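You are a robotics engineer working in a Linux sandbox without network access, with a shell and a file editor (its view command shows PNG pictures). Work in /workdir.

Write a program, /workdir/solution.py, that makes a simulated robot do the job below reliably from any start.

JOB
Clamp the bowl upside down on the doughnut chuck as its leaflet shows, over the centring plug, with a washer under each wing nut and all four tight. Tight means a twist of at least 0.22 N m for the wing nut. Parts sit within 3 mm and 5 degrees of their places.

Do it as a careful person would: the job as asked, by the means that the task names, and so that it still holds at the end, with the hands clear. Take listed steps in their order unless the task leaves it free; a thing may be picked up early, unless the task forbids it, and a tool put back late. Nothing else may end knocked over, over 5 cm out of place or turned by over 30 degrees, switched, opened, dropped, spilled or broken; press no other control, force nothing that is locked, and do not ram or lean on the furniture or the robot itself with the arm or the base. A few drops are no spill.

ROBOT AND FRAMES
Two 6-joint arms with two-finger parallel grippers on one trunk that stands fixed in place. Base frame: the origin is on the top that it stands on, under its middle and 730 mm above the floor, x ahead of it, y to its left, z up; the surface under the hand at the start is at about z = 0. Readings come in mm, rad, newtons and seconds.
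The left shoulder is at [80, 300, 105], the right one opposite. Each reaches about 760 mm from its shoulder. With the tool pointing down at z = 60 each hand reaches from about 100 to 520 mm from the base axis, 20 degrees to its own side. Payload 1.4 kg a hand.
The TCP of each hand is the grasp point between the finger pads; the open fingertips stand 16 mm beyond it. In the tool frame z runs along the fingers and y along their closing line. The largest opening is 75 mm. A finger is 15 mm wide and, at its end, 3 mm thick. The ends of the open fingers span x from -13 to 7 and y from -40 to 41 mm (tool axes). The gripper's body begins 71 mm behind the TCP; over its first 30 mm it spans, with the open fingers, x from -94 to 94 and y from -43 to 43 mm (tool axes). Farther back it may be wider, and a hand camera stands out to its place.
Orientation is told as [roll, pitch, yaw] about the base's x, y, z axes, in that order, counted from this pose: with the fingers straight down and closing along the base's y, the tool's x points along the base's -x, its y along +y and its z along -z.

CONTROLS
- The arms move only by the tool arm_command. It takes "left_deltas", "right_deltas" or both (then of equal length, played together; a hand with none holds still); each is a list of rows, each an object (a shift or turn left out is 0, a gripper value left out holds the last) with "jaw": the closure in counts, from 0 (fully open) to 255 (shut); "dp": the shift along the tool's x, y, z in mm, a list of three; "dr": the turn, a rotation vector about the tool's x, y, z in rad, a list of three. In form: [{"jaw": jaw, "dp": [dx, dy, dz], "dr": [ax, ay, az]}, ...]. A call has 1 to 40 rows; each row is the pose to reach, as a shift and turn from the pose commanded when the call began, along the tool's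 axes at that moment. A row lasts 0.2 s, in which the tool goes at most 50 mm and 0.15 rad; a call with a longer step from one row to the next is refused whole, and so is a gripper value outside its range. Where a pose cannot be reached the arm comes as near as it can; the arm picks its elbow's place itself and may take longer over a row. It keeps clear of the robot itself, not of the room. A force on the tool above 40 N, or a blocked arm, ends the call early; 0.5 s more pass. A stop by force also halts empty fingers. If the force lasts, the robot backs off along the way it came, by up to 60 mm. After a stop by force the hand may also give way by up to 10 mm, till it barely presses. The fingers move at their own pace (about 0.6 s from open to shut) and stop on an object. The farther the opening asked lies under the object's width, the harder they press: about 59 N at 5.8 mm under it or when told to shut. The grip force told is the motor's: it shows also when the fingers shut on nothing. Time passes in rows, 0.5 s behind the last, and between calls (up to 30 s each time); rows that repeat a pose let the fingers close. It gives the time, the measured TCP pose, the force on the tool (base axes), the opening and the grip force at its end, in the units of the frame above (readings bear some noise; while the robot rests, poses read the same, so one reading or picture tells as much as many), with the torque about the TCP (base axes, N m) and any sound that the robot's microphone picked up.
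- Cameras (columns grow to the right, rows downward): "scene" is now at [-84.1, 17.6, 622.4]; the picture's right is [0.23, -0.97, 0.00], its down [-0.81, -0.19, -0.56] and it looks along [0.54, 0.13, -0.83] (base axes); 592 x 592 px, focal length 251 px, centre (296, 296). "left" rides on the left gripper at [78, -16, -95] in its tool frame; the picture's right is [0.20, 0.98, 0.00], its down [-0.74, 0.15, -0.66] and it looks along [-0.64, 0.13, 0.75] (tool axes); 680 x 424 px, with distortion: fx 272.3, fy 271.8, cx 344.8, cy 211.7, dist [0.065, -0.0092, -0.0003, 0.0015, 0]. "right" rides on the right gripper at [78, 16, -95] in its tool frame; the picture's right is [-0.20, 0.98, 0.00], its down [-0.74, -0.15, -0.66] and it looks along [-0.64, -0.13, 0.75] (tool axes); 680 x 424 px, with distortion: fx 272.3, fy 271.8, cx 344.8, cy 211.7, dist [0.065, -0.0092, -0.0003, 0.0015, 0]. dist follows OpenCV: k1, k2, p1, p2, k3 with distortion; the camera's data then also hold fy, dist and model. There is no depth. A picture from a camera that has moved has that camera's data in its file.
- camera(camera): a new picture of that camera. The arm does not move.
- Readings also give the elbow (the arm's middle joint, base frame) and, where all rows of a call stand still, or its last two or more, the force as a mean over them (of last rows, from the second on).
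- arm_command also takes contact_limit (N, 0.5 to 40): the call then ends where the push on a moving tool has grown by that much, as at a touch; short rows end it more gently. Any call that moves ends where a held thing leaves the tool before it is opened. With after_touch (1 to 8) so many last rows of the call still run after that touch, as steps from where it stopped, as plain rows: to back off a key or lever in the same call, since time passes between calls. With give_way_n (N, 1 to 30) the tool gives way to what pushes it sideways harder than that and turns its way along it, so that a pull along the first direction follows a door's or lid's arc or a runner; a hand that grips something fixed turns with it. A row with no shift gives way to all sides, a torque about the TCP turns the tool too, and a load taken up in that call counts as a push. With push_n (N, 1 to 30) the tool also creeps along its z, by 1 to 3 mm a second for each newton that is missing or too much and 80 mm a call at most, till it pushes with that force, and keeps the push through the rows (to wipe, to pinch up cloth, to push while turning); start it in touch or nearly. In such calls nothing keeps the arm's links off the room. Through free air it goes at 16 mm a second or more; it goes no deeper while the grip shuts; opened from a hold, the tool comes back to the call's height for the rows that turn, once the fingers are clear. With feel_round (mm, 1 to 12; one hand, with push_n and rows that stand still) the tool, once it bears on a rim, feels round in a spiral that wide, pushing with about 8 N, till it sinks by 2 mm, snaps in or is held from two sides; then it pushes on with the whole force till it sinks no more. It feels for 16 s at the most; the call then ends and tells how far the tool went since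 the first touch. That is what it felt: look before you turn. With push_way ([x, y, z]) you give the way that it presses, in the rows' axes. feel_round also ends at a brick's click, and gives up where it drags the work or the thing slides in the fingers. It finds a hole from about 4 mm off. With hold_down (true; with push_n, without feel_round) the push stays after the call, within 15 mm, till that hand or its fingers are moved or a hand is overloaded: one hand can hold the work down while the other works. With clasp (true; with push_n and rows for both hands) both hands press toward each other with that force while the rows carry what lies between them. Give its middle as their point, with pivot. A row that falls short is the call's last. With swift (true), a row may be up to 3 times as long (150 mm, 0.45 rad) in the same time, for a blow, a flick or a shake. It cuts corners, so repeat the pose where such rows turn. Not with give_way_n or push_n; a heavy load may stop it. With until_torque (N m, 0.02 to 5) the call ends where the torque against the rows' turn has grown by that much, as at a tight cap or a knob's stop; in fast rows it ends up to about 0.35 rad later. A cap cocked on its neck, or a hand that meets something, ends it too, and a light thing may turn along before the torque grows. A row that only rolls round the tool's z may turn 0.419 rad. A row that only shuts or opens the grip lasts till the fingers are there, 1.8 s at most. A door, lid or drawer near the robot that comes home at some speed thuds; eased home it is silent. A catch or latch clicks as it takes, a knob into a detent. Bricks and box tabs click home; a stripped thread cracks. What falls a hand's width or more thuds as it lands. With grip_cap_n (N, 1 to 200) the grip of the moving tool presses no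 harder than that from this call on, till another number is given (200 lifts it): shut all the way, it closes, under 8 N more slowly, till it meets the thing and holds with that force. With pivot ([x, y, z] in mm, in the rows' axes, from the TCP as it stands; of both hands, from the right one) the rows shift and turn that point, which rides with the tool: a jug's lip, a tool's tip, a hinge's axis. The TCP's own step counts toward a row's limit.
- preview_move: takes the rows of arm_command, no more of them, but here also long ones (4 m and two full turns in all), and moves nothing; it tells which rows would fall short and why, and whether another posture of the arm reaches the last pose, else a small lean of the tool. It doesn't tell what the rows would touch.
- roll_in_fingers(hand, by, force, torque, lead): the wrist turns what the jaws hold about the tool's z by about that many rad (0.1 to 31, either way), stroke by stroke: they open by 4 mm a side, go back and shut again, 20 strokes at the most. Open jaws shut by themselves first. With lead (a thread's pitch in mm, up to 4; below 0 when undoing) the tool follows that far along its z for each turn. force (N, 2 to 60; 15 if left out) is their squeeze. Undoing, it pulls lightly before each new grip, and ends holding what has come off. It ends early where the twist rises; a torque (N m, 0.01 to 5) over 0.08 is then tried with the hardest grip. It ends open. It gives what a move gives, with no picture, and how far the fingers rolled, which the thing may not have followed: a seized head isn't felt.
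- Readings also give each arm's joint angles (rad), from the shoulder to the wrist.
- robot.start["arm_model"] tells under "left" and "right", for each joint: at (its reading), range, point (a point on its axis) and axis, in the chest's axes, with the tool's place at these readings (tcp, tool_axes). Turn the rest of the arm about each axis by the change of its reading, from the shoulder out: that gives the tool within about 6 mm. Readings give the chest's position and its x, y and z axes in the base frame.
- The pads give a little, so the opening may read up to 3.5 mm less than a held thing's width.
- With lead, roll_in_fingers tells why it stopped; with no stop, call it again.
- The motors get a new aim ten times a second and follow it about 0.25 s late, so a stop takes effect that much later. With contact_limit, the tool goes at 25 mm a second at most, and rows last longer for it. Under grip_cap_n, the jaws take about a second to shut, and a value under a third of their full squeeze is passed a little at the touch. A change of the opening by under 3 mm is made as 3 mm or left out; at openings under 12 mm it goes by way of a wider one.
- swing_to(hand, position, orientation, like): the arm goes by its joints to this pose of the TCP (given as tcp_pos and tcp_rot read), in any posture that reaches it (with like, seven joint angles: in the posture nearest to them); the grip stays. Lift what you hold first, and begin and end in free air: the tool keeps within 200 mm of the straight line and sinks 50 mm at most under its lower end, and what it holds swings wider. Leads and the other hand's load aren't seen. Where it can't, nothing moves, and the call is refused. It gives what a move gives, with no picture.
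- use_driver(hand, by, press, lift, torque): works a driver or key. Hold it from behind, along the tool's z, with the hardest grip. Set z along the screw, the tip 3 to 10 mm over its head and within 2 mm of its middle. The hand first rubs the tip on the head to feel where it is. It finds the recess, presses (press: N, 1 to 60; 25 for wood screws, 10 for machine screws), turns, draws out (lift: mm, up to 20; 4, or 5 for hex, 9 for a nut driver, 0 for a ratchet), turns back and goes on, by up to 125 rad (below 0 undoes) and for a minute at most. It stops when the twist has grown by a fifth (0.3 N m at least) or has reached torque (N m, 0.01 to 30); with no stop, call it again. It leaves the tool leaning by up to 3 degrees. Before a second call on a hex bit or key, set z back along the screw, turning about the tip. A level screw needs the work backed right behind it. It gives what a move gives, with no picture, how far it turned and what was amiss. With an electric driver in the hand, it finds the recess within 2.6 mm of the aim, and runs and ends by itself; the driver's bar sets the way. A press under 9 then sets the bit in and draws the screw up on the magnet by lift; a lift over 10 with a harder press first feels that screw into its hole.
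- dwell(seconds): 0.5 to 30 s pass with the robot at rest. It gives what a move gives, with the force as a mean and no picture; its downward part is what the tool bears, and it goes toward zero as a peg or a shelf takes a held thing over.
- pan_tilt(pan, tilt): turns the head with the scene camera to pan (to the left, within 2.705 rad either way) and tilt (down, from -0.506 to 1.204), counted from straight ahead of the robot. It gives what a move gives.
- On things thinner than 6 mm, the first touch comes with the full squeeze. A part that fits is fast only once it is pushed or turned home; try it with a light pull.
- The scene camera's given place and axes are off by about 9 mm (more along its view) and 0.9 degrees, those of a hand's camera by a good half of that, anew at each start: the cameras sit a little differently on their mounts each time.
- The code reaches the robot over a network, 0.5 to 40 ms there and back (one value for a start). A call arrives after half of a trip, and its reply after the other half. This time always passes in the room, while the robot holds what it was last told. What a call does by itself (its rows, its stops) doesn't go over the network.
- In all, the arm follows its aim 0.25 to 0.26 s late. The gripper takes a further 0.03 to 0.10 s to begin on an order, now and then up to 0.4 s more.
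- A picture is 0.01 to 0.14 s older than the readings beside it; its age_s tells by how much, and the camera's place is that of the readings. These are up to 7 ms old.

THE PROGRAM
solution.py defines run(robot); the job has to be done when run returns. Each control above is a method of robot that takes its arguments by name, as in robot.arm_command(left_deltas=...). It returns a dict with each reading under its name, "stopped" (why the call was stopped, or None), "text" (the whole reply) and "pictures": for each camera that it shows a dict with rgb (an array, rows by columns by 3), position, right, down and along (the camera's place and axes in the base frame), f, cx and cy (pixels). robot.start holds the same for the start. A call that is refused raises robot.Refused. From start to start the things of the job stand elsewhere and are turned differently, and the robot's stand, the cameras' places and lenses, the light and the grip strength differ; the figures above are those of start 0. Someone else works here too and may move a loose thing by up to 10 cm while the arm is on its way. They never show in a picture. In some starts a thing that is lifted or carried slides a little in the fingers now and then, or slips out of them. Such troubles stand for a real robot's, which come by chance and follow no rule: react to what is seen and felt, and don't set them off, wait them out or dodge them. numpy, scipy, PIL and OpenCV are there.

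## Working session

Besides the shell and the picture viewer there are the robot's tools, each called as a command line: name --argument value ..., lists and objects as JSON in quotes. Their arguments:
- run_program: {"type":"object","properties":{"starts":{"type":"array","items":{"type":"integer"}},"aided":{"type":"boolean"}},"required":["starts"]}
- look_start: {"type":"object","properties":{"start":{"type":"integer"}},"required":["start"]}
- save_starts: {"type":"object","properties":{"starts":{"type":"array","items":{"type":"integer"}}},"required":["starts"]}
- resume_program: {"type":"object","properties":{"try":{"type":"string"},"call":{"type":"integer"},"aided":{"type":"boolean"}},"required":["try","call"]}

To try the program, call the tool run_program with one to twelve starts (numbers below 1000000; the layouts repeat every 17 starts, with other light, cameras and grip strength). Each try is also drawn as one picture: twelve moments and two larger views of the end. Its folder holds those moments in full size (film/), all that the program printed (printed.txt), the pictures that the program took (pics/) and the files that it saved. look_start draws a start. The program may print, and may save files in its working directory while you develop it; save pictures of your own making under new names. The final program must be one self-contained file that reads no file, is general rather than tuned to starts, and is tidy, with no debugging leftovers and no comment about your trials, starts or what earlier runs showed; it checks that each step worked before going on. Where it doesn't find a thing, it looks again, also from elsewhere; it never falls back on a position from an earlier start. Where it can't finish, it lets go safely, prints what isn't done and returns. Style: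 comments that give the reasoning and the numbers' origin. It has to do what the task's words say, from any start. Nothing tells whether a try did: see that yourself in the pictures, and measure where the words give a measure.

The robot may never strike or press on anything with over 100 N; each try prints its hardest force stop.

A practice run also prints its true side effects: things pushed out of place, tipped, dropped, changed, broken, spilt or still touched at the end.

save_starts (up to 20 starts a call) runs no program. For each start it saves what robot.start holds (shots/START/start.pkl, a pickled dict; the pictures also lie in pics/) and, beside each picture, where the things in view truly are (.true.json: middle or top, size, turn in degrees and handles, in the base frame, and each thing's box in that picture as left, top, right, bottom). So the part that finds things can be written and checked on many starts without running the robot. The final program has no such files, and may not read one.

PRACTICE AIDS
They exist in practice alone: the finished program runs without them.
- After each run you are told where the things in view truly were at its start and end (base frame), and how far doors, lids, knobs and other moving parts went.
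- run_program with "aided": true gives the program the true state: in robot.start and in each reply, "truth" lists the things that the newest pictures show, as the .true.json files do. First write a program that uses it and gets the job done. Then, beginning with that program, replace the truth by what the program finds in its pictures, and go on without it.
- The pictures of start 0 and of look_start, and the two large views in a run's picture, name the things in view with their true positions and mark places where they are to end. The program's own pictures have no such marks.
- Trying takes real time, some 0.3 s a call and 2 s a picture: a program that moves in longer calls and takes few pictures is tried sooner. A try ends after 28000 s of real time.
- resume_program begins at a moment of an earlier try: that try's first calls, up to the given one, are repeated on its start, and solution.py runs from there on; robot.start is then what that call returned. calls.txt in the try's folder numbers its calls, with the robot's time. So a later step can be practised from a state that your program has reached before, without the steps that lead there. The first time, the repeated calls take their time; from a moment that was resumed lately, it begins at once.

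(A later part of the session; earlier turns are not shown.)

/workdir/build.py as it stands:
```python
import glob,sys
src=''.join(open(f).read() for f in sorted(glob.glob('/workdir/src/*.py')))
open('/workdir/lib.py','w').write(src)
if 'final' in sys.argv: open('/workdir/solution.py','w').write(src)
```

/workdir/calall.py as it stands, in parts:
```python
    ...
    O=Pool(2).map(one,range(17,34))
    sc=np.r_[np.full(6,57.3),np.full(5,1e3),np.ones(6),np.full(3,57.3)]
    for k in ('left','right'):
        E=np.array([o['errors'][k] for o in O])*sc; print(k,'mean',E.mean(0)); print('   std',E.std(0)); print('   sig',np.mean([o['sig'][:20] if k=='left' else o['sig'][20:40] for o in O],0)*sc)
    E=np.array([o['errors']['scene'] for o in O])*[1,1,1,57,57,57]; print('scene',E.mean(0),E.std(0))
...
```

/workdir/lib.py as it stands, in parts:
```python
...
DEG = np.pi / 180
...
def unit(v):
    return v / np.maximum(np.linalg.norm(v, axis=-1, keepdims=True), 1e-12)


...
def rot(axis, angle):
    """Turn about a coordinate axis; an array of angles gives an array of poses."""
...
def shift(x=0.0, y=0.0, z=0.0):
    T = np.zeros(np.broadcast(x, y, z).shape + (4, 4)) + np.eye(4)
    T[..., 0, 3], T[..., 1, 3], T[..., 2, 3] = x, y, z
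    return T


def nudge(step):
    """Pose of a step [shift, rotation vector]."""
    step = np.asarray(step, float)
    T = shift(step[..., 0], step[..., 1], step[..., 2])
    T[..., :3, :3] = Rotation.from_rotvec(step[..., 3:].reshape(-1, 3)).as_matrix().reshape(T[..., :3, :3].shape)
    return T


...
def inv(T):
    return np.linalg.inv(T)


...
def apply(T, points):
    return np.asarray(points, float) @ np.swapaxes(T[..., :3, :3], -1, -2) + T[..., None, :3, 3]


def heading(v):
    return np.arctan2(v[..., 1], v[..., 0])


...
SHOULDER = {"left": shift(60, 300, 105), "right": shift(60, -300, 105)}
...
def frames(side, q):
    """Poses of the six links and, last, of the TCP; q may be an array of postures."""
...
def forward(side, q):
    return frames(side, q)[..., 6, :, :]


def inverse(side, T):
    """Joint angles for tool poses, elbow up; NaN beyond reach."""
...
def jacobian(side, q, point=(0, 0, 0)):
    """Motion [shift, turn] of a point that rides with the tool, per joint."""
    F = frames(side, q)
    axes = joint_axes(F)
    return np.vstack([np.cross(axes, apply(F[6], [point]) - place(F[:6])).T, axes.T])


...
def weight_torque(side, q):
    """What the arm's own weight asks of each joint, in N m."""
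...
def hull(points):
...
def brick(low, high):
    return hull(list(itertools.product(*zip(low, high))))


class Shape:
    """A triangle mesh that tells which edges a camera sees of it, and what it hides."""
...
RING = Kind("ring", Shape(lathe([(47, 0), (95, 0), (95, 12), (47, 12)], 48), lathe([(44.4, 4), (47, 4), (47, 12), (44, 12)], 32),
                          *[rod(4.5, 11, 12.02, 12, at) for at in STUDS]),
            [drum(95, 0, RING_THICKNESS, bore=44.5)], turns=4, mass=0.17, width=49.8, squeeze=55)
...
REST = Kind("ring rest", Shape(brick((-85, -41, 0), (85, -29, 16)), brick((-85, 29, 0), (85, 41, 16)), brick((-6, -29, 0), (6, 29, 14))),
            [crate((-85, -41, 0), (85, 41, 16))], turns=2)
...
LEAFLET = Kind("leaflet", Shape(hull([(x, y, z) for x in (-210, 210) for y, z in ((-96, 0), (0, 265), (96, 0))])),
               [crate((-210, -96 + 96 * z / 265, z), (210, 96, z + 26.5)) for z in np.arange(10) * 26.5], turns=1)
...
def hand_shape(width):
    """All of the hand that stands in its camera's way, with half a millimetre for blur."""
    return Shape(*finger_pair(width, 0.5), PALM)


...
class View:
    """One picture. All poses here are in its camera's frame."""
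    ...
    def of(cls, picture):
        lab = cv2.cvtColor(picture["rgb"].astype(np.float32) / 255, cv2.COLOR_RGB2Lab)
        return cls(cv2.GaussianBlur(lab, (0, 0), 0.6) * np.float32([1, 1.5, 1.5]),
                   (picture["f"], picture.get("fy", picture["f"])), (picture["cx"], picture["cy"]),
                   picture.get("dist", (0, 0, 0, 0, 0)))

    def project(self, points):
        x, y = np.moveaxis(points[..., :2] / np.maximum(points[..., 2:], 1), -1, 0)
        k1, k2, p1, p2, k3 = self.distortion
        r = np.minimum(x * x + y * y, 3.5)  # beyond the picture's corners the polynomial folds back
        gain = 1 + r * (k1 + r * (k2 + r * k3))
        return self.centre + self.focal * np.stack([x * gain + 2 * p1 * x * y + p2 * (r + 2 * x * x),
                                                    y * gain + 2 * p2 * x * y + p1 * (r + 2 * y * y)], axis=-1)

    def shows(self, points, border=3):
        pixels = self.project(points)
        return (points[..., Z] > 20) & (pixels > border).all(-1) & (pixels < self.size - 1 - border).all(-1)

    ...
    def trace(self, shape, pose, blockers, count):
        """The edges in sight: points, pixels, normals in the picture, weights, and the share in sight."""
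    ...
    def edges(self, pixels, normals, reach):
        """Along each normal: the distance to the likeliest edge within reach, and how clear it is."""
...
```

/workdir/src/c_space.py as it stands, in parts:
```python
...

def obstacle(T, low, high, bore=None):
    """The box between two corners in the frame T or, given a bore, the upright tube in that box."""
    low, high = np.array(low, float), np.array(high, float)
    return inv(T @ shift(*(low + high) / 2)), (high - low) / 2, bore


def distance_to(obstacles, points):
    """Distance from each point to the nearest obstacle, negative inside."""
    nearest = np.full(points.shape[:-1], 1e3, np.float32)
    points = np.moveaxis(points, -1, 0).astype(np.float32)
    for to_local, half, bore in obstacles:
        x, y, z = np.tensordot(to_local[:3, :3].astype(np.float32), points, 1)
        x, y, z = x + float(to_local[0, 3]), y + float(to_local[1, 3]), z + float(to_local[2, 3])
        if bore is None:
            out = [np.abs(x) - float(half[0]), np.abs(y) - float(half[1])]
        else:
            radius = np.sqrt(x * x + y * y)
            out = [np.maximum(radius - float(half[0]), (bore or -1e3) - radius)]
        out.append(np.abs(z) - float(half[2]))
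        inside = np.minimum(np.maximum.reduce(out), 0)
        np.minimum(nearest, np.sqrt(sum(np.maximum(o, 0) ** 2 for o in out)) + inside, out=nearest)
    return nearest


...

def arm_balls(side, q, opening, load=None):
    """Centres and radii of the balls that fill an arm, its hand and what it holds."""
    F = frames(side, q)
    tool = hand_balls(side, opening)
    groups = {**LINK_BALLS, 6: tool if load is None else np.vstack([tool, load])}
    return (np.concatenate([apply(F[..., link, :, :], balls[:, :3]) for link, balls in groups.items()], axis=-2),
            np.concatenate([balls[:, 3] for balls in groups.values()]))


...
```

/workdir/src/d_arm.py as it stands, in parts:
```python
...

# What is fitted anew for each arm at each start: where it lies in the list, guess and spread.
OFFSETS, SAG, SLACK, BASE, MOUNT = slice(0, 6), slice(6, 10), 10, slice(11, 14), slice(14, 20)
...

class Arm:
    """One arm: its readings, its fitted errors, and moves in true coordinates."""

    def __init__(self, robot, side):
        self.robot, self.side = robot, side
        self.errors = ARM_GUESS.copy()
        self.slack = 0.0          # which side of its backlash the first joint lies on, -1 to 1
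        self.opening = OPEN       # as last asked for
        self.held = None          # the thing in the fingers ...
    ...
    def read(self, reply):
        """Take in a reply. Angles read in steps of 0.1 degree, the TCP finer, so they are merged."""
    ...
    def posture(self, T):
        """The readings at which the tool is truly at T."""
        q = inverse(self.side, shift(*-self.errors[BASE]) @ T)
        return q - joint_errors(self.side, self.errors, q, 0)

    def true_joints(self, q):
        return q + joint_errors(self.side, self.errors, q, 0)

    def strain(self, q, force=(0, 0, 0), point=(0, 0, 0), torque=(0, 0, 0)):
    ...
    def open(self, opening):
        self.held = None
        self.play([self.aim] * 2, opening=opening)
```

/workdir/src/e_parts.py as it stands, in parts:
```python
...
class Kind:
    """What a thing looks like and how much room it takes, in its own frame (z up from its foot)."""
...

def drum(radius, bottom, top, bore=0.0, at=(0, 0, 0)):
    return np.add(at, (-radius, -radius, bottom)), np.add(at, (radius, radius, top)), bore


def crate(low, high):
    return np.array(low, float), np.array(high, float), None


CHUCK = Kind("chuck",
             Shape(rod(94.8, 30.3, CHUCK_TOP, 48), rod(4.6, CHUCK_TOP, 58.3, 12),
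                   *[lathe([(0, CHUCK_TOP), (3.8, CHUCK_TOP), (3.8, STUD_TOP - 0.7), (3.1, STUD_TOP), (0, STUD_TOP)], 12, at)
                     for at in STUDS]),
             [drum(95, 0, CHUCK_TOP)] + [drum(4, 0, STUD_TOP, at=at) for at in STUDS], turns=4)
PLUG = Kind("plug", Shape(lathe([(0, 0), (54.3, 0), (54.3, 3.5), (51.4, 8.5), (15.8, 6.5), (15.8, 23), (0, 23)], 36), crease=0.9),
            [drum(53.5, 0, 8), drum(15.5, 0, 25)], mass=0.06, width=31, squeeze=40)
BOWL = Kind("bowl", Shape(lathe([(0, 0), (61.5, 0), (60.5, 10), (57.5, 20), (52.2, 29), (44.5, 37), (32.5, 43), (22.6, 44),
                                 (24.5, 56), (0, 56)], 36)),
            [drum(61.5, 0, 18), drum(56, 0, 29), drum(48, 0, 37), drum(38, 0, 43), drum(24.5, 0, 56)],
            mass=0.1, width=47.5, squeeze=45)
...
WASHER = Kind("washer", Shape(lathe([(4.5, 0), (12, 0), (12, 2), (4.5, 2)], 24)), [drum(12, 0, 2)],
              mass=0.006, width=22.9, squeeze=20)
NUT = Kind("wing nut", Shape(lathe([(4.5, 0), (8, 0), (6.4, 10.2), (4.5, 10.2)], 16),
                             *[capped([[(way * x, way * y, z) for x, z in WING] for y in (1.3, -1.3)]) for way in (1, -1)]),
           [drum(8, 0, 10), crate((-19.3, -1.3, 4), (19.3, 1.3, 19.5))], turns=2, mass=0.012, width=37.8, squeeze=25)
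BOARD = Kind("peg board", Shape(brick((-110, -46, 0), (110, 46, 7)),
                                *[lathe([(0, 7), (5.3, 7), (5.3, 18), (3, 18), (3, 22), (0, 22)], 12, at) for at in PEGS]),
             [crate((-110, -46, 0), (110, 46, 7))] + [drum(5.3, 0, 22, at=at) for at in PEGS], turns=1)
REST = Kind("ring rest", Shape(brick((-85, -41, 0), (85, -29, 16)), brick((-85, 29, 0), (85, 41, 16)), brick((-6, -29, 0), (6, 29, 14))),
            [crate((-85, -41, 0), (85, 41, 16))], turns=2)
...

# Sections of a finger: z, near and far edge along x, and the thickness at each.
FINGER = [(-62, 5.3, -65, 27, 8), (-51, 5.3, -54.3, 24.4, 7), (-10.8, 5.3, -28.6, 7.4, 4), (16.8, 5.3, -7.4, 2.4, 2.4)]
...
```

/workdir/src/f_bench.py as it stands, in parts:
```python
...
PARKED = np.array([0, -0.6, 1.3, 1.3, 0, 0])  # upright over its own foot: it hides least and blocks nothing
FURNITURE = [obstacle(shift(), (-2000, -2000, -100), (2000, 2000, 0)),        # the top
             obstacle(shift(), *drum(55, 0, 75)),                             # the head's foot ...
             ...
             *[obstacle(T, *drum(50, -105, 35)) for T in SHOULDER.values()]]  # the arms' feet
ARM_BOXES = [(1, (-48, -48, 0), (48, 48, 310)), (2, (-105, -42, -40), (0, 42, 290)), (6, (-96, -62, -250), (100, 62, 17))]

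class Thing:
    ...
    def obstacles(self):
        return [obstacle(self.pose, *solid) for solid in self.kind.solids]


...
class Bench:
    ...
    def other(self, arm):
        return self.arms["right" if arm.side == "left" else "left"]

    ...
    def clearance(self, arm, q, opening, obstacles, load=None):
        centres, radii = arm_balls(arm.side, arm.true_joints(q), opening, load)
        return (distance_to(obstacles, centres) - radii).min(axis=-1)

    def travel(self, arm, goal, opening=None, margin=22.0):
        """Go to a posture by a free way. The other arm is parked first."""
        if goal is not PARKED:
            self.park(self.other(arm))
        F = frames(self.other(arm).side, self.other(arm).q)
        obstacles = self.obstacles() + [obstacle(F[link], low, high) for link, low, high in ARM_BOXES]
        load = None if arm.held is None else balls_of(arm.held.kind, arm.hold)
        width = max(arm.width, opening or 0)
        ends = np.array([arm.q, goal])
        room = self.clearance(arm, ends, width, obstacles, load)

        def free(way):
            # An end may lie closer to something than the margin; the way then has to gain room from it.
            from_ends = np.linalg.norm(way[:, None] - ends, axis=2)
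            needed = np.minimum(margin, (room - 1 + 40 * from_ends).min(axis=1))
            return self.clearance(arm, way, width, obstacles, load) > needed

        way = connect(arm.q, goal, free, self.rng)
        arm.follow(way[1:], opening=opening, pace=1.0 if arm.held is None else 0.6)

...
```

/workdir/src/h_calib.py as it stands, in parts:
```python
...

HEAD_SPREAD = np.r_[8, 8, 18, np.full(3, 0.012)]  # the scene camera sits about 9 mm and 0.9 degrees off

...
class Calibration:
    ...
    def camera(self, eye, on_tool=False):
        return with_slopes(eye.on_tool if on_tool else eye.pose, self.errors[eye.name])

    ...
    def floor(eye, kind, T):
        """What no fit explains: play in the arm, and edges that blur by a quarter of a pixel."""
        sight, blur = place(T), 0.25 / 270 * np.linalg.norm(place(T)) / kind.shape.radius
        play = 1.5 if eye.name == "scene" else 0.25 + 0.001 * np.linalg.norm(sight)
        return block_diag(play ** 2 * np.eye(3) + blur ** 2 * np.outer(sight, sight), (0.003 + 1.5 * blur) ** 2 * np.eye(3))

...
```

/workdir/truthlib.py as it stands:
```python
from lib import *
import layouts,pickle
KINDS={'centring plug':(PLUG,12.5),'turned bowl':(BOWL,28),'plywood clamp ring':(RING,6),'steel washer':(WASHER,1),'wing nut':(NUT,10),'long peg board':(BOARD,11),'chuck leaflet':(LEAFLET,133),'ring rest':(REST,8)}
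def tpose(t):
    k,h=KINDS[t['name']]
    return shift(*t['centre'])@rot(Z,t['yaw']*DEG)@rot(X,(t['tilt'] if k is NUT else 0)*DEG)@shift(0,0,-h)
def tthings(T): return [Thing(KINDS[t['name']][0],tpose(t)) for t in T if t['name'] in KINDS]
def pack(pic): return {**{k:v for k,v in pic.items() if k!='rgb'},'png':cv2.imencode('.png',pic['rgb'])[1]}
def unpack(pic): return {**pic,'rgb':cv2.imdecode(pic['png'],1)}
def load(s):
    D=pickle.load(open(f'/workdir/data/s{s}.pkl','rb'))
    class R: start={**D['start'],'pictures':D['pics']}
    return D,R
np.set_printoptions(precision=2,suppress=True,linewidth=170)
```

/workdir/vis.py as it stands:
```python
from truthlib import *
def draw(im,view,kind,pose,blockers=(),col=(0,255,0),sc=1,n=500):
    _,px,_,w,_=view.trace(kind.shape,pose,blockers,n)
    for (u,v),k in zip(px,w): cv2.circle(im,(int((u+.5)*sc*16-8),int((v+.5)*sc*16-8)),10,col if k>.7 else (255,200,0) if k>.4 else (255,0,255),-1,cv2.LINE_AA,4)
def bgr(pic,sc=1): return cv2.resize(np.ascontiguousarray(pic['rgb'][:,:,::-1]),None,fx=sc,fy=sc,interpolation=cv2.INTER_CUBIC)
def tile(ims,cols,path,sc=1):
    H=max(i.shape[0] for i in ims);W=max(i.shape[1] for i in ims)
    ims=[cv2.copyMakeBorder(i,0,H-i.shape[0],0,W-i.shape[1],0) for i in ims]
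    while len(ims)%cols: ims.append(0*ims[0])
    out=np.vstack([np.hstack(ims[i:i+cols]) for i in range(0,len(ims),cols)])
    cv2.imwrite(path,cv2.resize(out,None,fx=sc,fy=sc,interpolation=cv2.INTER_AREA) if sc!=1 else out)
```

```bash
cd /workdir && python3 - <<'EOF'
def edit(p):
    global s,path
    path=p; s=open(p).read()
def rep(a,b):
    global s
    assert a in s,a
    s=s.replace(a,b); open(path,'w').write(s)
edit('src/d_arm.py')
a=s.index("# What is fitted anew"); b=s.index("class Arm:")
rep(s[a:b],'''# What is fitted anew for each arm: joint offsets, sag per N m of weight, the first joint's backlash,
# the seat of the arm and that of its camera. Guesses and spreads are those of calibrations by camera.
OFFSETS, SAG, SLACK, SEAT, MOUNT = slice(0, 6), slice(6, 10), 10, slice(11, 17), slice(17, 23)
ARM_GUESS = np.r_[0, 0.007, 0, 0, 0, 0, 5e-4, 6e-4, 0.009, 0.016, -0.002, 0, 0, 0, 0, -0.0145, 0, np.zeros(6)]
ARM_SPREAD = np.r_[0.008, 0.008, 0.01, 0.04, 0.03, 0.045, 4e-4, 4e-4, 0.004, 0.004, 0.001,
                   3, 3, 3, 0.005, 0.006, 1e-5, 4, 3.5, 6, 0.007, 0.007, 0.007]
# The hand is read within millimetres even where the wrist is degrees off, so the seat makes up for
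# what the wrist's offsets do to the TCP in a common posture.
WRIST_LEVERS = jacobian("left", np.array([0, 0.44, 1.33, 1.37, 0, 0]))[:3] * [0, 0, 0, 1, 1, 1]


def joint_errors(side, errors, q, slack):
    """True joint angles less the read ones."""
    out = errors[..., OFFSETS] + np.zeros(np.shape(q))
    out[..., 1:5] += errors[..., SAG] * weight_torque(side, q)[..., 1:5]
    out[..., 0] += errors[..., SLACK] * slack
    return out


def seat(side, errors):
    step = errors[..., SEAT].copy()
    step[..., :3] -= errors[..., OFFSETS] @ WRIST_LEVERS.T
    return SHOULDER[side] @ nudge(step) @ inv(SHOULDER[side])


def true_tool(side, errors, q, slack):
    return seat(side, errors) @ forward(side, q + joint_errors(side, errors, q, slack))


''')
rep("q = inverse(self.side, shift(*-self.errors[BASE]) @ T)","q = inverse(self.side, inv(seat(self.side, self.errors)) @ T)")
rep('''    def true_joints(self, q):
        return q + joint_errors(self.side, self.errors, q, 0)
''','''    def links(self, q):
        return seat(self.side, self.errors) @ frames(self.side, q + joint_errors(self.side, self.errors, q, 0))
''')
edit('src/c_space.py')
rep('''def arm_balls(side, q, opening, load=None):''','''def arm_balls(side, F, opening, load=None):''')
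rep('''    F = frames(side, q)
    tool =''','''    tool =''')
edit('src/f_bench.py')
rep("arm_balls(arm.side, arm.true_joints(q), opening, load)","arm_balls(arm.side, arm.links(q), opening, load)")
rep("F = frames(self.other(arm).side, self.other(arm).q)","F = self.other(arm).links(self.other(arm).q)")
edit('src/h_calib.py')
rep("np.r_[8, 8, 18, np.full(3, 0.012)]","np.r_[5, 5, 13, np.full(3, 0.01)]")
edit('calall.py')
rep("[:46]","[:52]"); rep("sc=np.r_[np.full(6,57.3),np.full(5,1e3),np.ones(6),np.full(3,57.3)]","sc=np.r_[np.full(11,1e3),np.ones(3),np.full(3,1e3),np.ones(3),np.full(3,1e3)]")
rep("o['sig'][:20] if k=='left' else o['sig'][20:40]","o['sig'][:23] if k=='left' else o['sig'][23:46]")
EOF
python3 build.py; export OMP_NUM_THREADS=1 OPENBLAS_NUM_THREADS=1; python3 calall.py fing; python3 sfit.py fingers chuck plug ring
```

```text
left mean [  0.34   9.18  -2.33  -0.36   8.92  -4.82   0.46   0.59   8.2   17.25  -2.06   0.83   0.25  -1.1    1.96 -15.27   0.    -0.07  -0.86  -0.59  -3.28   5.19  -0.06]
   std [ 5.13  2.94  4.45 44.75 21.59 36.64  0.17  0.09  2.16  1.93  0.65  1.26  1.94  0.62  2.2   3.55  0.    3.2   2.07  5.9   3.82  5.54  5.58]
   sig [3.69 4.31 5.21 4.71 1.32 2.98 0.29 0.39 1.95 3.13 0.51 1.71 1.3  1.18 2.38 2.92 0.01 0.32 0.21 0.17 1.24 1.87 1.98]
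right mean [  2.84   8.02  -1.51 -13.46  10.42  16.22   0.45   0.6    9.62  17.71  -1.82   0.22  -1.6   -0.94   0.13 -15.37   0.     0.44   0.    -0.44  -1.85  -3.42   1.43]
   std [ 4.45  2.97  3.6  29.77 18.6  50.23  0.17  0.05  1.79  1.88  0.56  0.74  1.66  0.93  3.17  3.43  0.    3.65  3.05  4.82  6.33  6.18  3.73]
   sig [3.91 4.25 6.27 5.79 1.35 3.52 0.34 0.39 2.62 3.27 0.61 1.83 1.34 1.35 1.89 2.78 0.01 0.34 0.23 0.18 1.32 2.01 2.07]
scene [ 1.43  1.27  3.72 -0.14 -0.01  0.07] [ 3.42  3.31 12.49  0.51  0.26  0.42]
bowl 92 res [0.77 1.39 1.82] support [0.73 0.83 0.88]
chuck 132 res [0.75 1.31 3.63] support [0.65 0.74 0.81]
fingers 285 res [0.81 1.51 2.75] support [0.62 0.74 0.81]
peg board 128 res [0.94 1.65 2.2 ] support [0.61 0.72 0.83]
plug 122 res [1.   1.59 3.66] support [0.6  0.69 0.75]
ring 133 res [0.85 1.64 3.72] support [0.64 0.76 0.84]
washer 228 res [0.77 1.21 1.74] support [0.66 0.85 0.92]
wing nut 107 res [0.63 1.14 1.83] support [0.48 0.59 0.71]
chuck 64 rms 0.24 
   [ 94.79  30.44  48.     4.58  58.45   3.75 104.7   80.  ] 
  +- [0.05 0.08 0.01 0.09 0.29 0.02 0.14 0.02] 
   depth bias -0.02
fingers 110 rms 0.28 
   [  0.21   4.99 -54.67  24.49   7.   -10.41 -29.14   7.42   4.    17.53  -7.79   2.35   3.  ] 
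  +- [0.17 0.2  1.04 0.11 3.   0.28 0.35 0.08 2.   0.28 0.29 0.07 1.  ] 
   depth bias -0.23
plug 76 rms 0.34 
   [54.63  3.92 51.36  8.4  15.76  6.34 15.8  22.72] 
  +- [0.06 0.08 0.05 0.08 0.1  0.18 0.05 0.11] 
   depth bias 0.09
ring 60 rms 0.38 
   [95.18 11.23 46.94 43.83  4.33 11.68 44.47  3.74] 
  +- [0.07 0.06 0.05 0.07 0.1  0.08 0.22 0.17] 
   depth bias 0.03
```

```bash
cd /workdir && sed -i 's/0.25 + 0.001 \* np.linalg.norm(sight)/0.2 + 0.0007 * np.linalg.norm(sight)/; s/(0.003 + 1.5 \* blur)/(0.002 + 1.5 * blur)/' src/h_calib.py && python3 build.py && cat > t10.py <<'EOF'
from vis import *
ims=[]
for name,K in (('leaflet',LEAFLET),('ring rest',REST)):
    c=[]
    for s in range(17,34):
        D,R=load(s); o=pickle.load(open(f'data/cal{s}.pkl','rb'))
        P=[t for n,p,t in o['things'] if n==name]
        if not P: continue
        best=None
        for i,l in enumerate(D['log']):
            if i<2: continue
            C,on=o['cams'][i]; T=inv(C)@P[0]; v=View(np.zeros((424,680,3),np.float32),(272.3,271.8),(344.8,211.7),l['pic']['dist'])
            bl=[(hand_shape(l['width']),inv(on))]+[(RING.shape,inv(C)@p) for n,p,t in o['things'] if n=='ring']
            _,px,_,_,sh=v.trace(K.shape,T,bl,100)
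            if sh>.6: 
                sc=sh**2*np.ptp(px,axis=0).max()
                if best is None or sc>best[0]: best=(sc,s,i,T,bl,v)
        if best: c.append(best)
    for sc,s,i,T,bl,v in sorted(c,key=lambda b:-b[0])[:3]:
        pic=unpack(load(s)[0]['log'][i]['pic']); im=bgr(pic,3); im=(255*(im/255.)**.7).astype(np.uint8); draw(im,v,K,T,bl,sc=3,n=200)
        px=v.trace(K.shape,T,bl,200)[1]*3; cc=(px.min(0)+px.max(0))/2; h=int(np.ptp(px,axis=0).max()/2+30)
        ims.append(cv2.resize(cv2.getRectSubPix(im,(2*h,2*h),tuple(cc)),(560,560),interpolation=cv2.INTER_AREA)[::-1,::-1])
tile(ims,3,'view/a.png')
EOF
python3 t10.py
```

```text
(no output)
```

View /workdir/view/a.png

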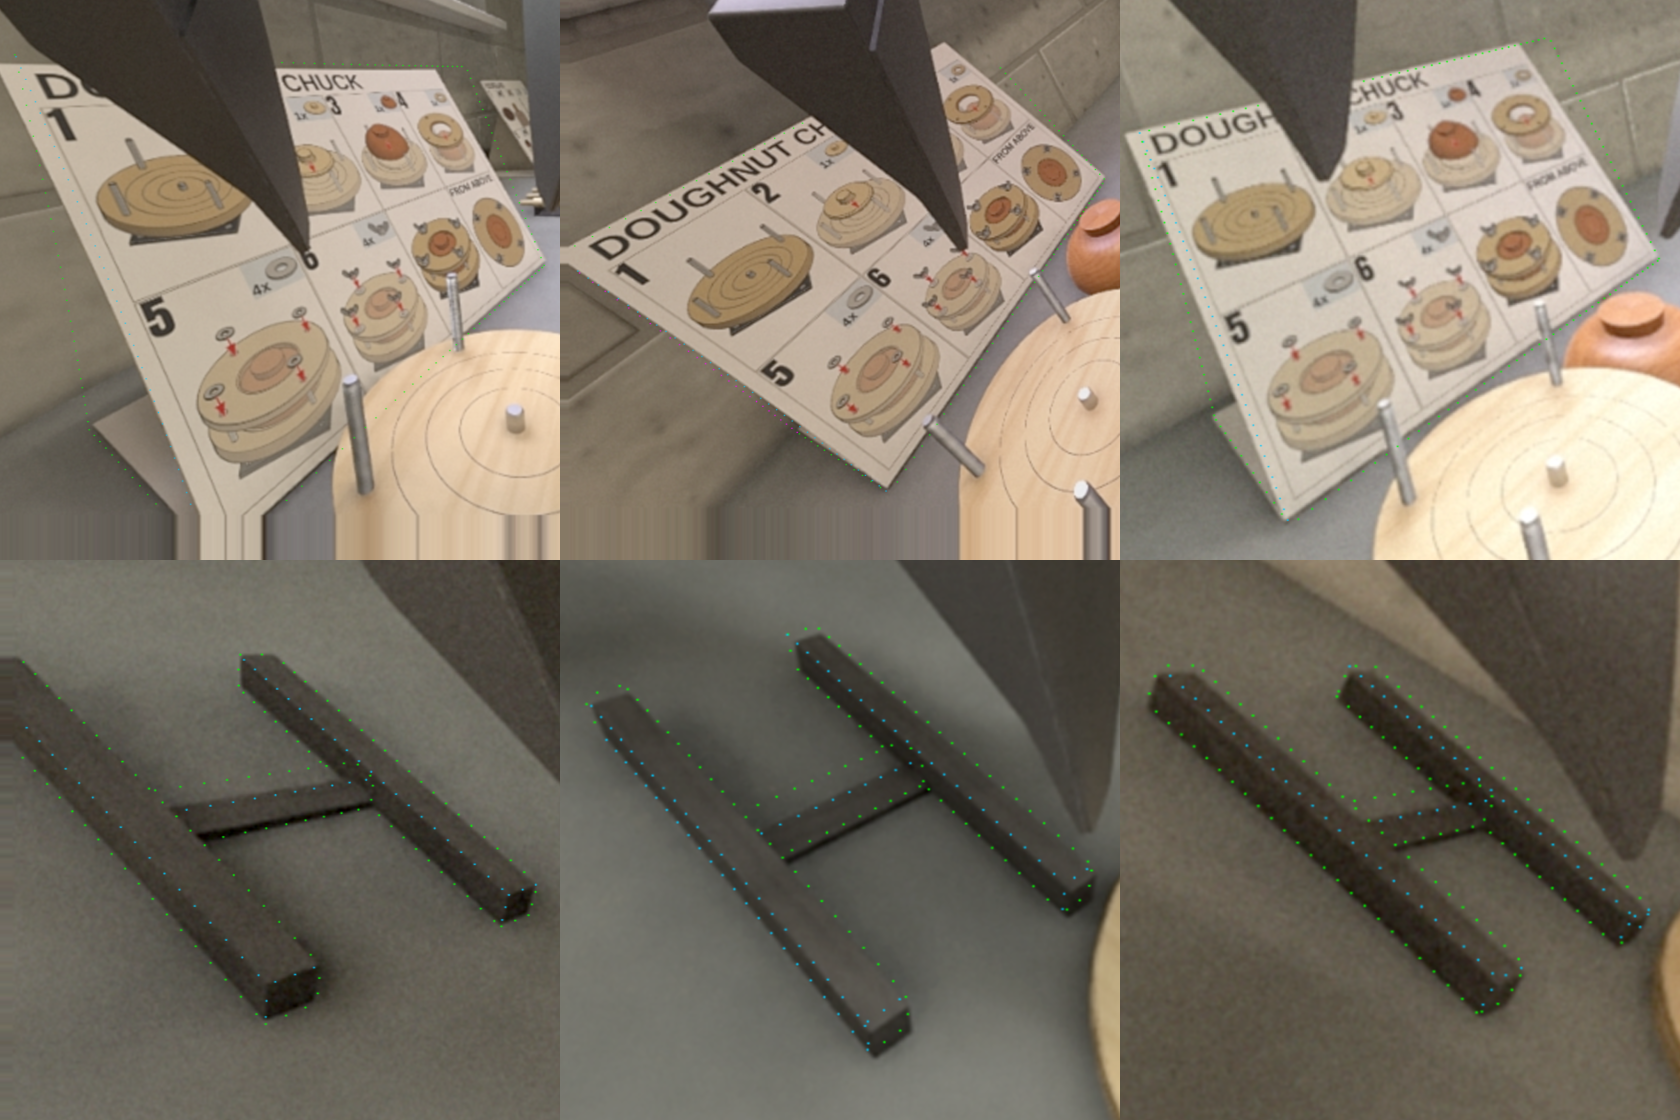

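```bash
cd /workdir && cat > t11.py <<'EOF'
from vis import *
ims=[]
for s,i in ((20,1),(31,1),(17,1)):
  D,R=load(s); o=pickle.load(open(f'data/cal{s}.pkl','rb')); P=[t for n,p,t in o['things'] if n=='leaflet'][0]
  pic=unpack(D['log'][i]['pic']); v=View.of(pic); T=inv(o['cams'][i][0])@P
  best=[]
  for yt in np.arange(0,100,3.):
    for zt in (255,260,265,270):
      k=Shape(hull([(x,y+d,z) for x in (-210,210) for y,z in ((-96,0),(yt,zt)) for d in (0,1)]))
      _,px,nr,w,_=v.trace(k,T,[],200); off,cl=v.edges(px,nr,3); best.append((np.mean(cl*np.exp(-off**2/2)),yt,zt))
  print(max(best))
for s in (27,21):
  D,R=load(s); o=pickle.load(open(f'data/cal{s}.pkl','rb')); P=[t for n,p,t in o['things'] if n=='leaflet'][0]
  for i in (1,):
    pic=unpack(D['log'][i]['pic']); v=View.of(pic); T=inv(o['cams'][i][0])@P
    u,w=np.meshgrid(np.arange(-230,230,.6),np.arange(320,-20,-.6)); yt=max(best)[1]; d=unit(np.array([0,yt+96,265]))
    px=v.project(apply(T,np.stack([u,-96+w*d[1],w*d[2]],-1).reshape(-1,3))).reshape(*u.shape,2).astype(np.float32)
    im=cv2.remap(pic['rgb'][:,:,::-1].copy(),px,None,cv2.INTER_CUBIC)
    for t in range(0,320,20): cv2.putText(im,f'-{t}',(0,int((320-t)/.6)+4),0,.4,(0,255,0))
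    for t in range(-200,220,50): cv2.putText(im,f'|{t}',(int((230+t)/.6)-2,12),0,.4,(0,255,0))
    ims.append(im)
tile(ims,2,'view/a.png')
EOF
python3 t11.py
```

```text
(np.float64(0.8299511282314848), np.float64(54.0), 265)
(np.float64(0.6435457595547348), np.float64(45.0), 270)
(np.float64(0.8392665873180788), np.float64(48.0), 265)
```

View /workdir/view/a.png

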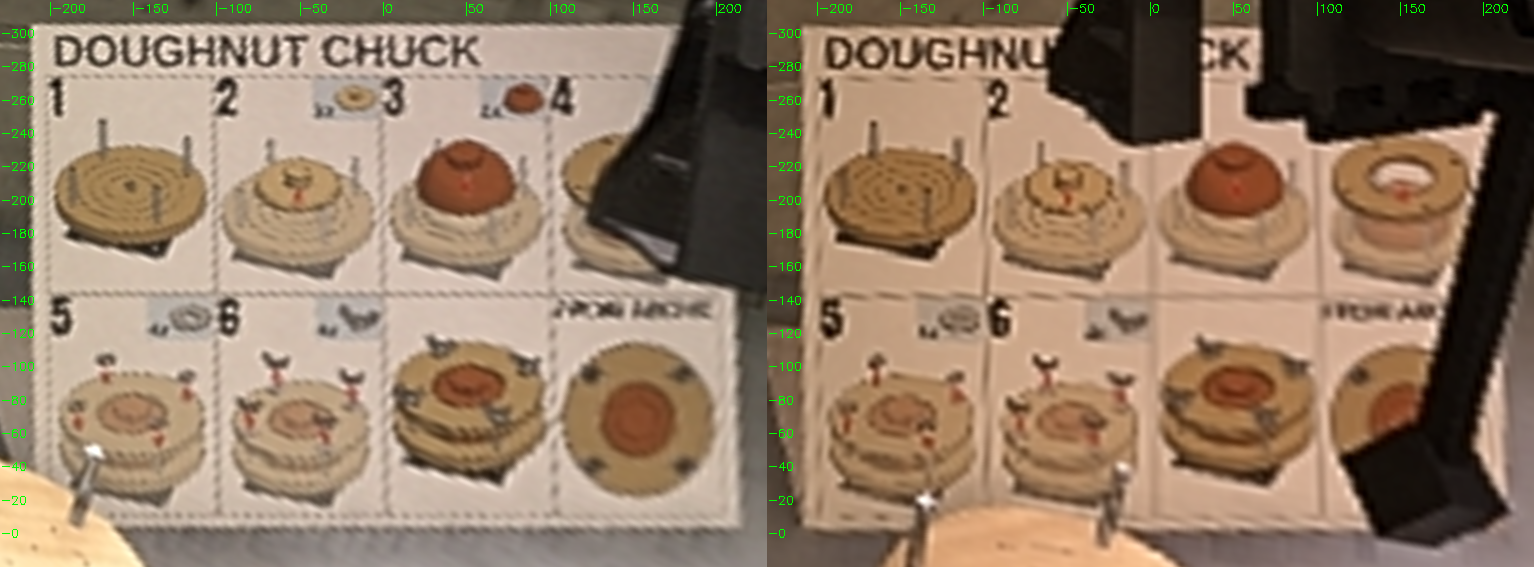

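```bash
cd /workdir && cat > ed.py <<'EOF'
class E:
    def __init__(s,p): s.p='/workdir/'+p; s.t=open(s.p).read()
    def rep(s,a,b):
        assert a in s.t,('missing',a); s.t=s.t.replace(a,b); open(s.p,'w').write(s.t); return s
    def cut(s,a,b,new):
        i=s.t.index(a); j=s.t.index(b,i) if b else len(s.t); s.t=s.t[:i]+new+s.t[j:]; open(s.p,'w').write(s.t); return s
EOF
python3 - <<'EOF'
from ed import E
E('src/c_space.py').cut('def obstacle(','def distance_to','''def crate(low, high, T=np.eye(4), bore=None):
    """An obstacle: the box between two corners in the frame T or, given a bore, the upright tube in that box."""
    low, high = np.array(low, float), np.array(high, float)
    return inv(T @ shift(*(low + high) / 2)), (high - low) / 2, bore


def drum(radius, bottom, top, T=np.eye(4), bore=0.0):
    return crate((-radius, -radius, bottom), (radius, radius, top), T, bore)


''')
e=E('src/e_parts.py').cut('def drum(','CHUCK = Kind','').rep("at=at)","T=shift(*at))")
e.cut('REST = Kind','# Sections of','''REST = Kind("ring rest", Shape(brick((-85, -41, 0), (85, -29, 15)), brick((-85, 29, 0), (85, 41, 15)), brick((-6, -29, 0), (6, 29, 4))),
            [crate((-85, -41, 0), (85, 41, 16))], turns=2)
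# The leaflet leans back from its lower edge, its print toward -y; every other panel gives the lines between them.
SHEET = shift(0, -96, 0) @ rot(X, 61 * DEG)
PRINT = [brick((-210, 0, -1), (210, 303, 0))] + [brick((x, y, 0), (x + 100, y + 132, 0.1))
                                                 for x, y in ((-200, 10), (-100, 142), (0, 10), (100, 142))]
LEAFLET = Kind("leaflet", Shape(*[(apply(SHEET, corners), faces) for corners, faces in PRINT]),
               [crate((-210, 0, -110), (210, 303, 0), SHEET)], turns=1)
''')
e=E('src/f_bench.py').cut('FURNITURE =','ARM_BOXES','''FURNITURE = [crate((-2000, -2000, -100), (2000, 2000, 0)),           # the top
             drum(55, 0, 75), crate((-160, -45, 0), (32, 45, 720)),  # the head's foot and mast
             *[drum(50, -105, 35, T) for T in SHOULDER.values()]]    # the arms' feet
''').rep("return [obstacle(self.pose, *solid) for solid in self.kind.solids]","return [(to_local @ inv(self.pose), half, bore) for to_local, half, bore in self.kind.solids]").rep("obstacle(F[link], low, high)","crate(low, high, F[link])")
EOF
python3 build.py; cat > t12.py <<'EOF'
from vis import *
KN={k.name:k for k in (CHUCK,PLUG,BOWL,RING,WASHER,NUT,BOARD,REST,LEAFLET)}
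st=collections.defaultdict(list)
for s in range(17,34):
    D,R=load(s); o=pickle.load(open(f'data/cal{s}.pkl','rb'))
    for i,l in enumerate(D['log']):
        pic=unpack(l['pic']); v=View.of(pic); C=inv(o['cams'][i][0])
        for j,n,f,k in o['rec']:
            if j==i and n in('plug','bowl','ring','chuck','peg board'):
                P={'plug':[(38*np.cos(a),38*np.sin(a),8) for a in range(12)],'bowl':[(30*np.cos(a),30*np.sin(a),43) for a in range(12)],'ring':[(65*np.cos(a),65*np.sin(a),12) for a in range(12)],'chuck':[(55*np.cos(a),55*np.sin(a),48) for a in range(12)],'peg board':[(x,15,7) for x in range(-90,91,20)]}[n]
                P=apply(f[0],P); px=v.project(P[v.shows(P)]).astype(int); c=np.median(v.lab[px[:,1],px[:,0]],0)
                a=np.arange(40); r=KN[n].shape.radius*1.5; P=apply(f[0],np.c_[r*np.cos(a),r*np.sin(a),0*a]); px=v.project(P[v.shows(P)]).astype(int); g=np.median(v.lab[px[:,1],px[:,0]],0)
                st[n,l['cam']=='scene'].append(np.r_[c,g,c-g,np.hypot(*(c-g)[1:]),heading((c-g)[1:])/DEG])
for k,x in sorted(st.items()): print(k,len(x),'\n',np.percentile(x,[0,5,50,95,100],axis=0).round())
EOF
python3 t12.py
```

```text
('bowl', False) 64 
 [[ 21.   4.   5.  40.   1.  -9. -34.  -0.   5.   6.  15.]
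 [ 52.  19.  26.  45.   2.  -9. -12.  17.  18.  33.  35.]
 [ 66.  35.  45.  65.   4.  -1.   1.  30.  44.  53.  55.]
 [ 77.  44.  57.  92.   8.  20.  10.  38.  59.  69.  67.]
 [ 91.  49.  66.  95.  11.  34.  26.  41.  66.  75.  92.]]
('bowl', True) 28 
 [[ 11.   2.   3.  58.   1. -18. -61.  -0.   2.   2.  48.]
 [ 56.  20.  17.  58.   1. -14.  -8.  15.  30.  37.  48.]
 [ 72.  33.  34.  69.   5.  -3.   5.  28.  36.  45.  55.]
 [ 85.  43.  50.  80.   8.   4.  13.  34.  53.  63.  66.]
 [ 85.  44.  57.  83.  10.   4.  17.  36.  54.  63. 102.]]
('chuck', False) 98 
 [[ 20.  -9.   0.  30.  -2.  -4. -37. -19.  -9.   1. -87.]
 [ 60.  -4.  12.  39.  -0.   0.  -2.  -7.   4.   6.  75.]
 [ 84.   5.  35.  57.   3.   5.  26.   1.  29.  30.  85.]
 [ 96.  12.  44.  81.   8.  27.  40.   8.  37.  38. 113.]
 [100.  15.  46.  94.  13.  42.  46.  10.  41.  41. 159.]]
('chuck', True) 34 
 [[ 73.  -6.  19.  38.  -1.  -8.  28.  -9.  16.  18.  71.]
 [ 76.  -3.  23.  42.  -1.  -7.  30.  -4.  25.  26.  75.]
 [ 86.   7.  37.  52.   3.   2.  34.   4.  34.  34.  82.]
 [ 95.  15.  44.  60.   7.  11.  37.  10.  37.  37. 102.]
 [ 99.  20.  49.  65.   9.  14.  38.  11.  37.  37. 119.]]
('peg board', False) 94 
 [[31. -6. 25. 16. -4.  1.  7. -2. 19. 20. 69.]
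 [46.  5. 37. 24. -2.  3. 11.  6. 31. 33. 71.]
 [61.  8. 47. 36. -1.  8. 23.  9. 39. 40. 76.]
 [75. 15. 58. 50.  3. 13. 37. 13. 46. 46. 81.]
 [93. 20. 60. 71.  5. 17. 50. 15. 49. 50. 93.]]
('peg board', True) 34 
 [[42. -0. 33. 27. -4. -2. 16.  4. 28. 29. 68.]
 [47.  3. 34. 28. -3.  2. 16.  6. 31. 33. 69.]
 [58.  9. 46. 35. -1.  8. 23. 10. 38. 39. 76.]
 [73. 15. 52. 47.  2. 13. 27. 13. 43. 44. 81.]
 [80. 19. 53. 55.  4. 16. 29. 15. 46. 46. 84.]]
('plug', False) 94 
 [[  61.   -6.   -0.   40.   -0.  -11.  -24.  -11.   -4.    1. -105.]
 [  77.   -5.    0.   46.    0.   -9.   17.  -10.    1.    4.   79.]
 [  94.   -1.   13.   62.    3.   -3.   31.   -4.   19.   21.  104.]
 [ 100.    7.   36.   82.    7.    5.   39.    5.   34.   34.  140.]
 [ 100.   10.   42.   94.   11.    6.   53.    7.   37.   37.  179.]]
('plug', True) 28 
 [[ 90.  -8.  -0.  52.   0. -19.  13. -12.   0.   4.  84.]
 [ 91.  -7.   0.  53.   1. -16.  19. -11.   4.   5.  87.]
 [ 98.  -0.  10.  68.   4.  -4.  29.  -6.  18.  19. 113.]
 [100.   5.  37.  80.   9.   6.  37.   2.  35.  35. 146.]
 [100.   5.  37.  87.  10.   7.  41.   4.  36.  36. 178.]]
('ring', False) 99 
 [[26.  2. 20. 13. -3.  1.  2.  4. 12. 13. 68.]
 [38.  5. 30. 22. -3.  3. 11.  5. 25. 25. 71.]
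 [56.  8. 43. 33. -0.  8. 23.  8. 34. 35. 76.]
 [76. 14. 53. 46.  2. 14. 31. 12. 40. 41. 80.]
 [84. 19. 58. 56.  5. 15. 40. 15. 44. 47. 82.]]
('ring', True) 34 
 [[40.  0. 25. 23. -3. -1. 16.  3. 26. 27. 69.]
 [42.  3. 29. 24. -2.  3. 17.  5. 27. 27. 70.]
 [52.  9. 41. 30. -0.  8. 22. 10. 33. 34. 74.]
 [70. 14. 48. 42.  2. 13. 28. 13. 38. 40. 80.]
 [75. 19. 54. 44.  4. 17. 30. 14. 39. 40. 83.]]
```

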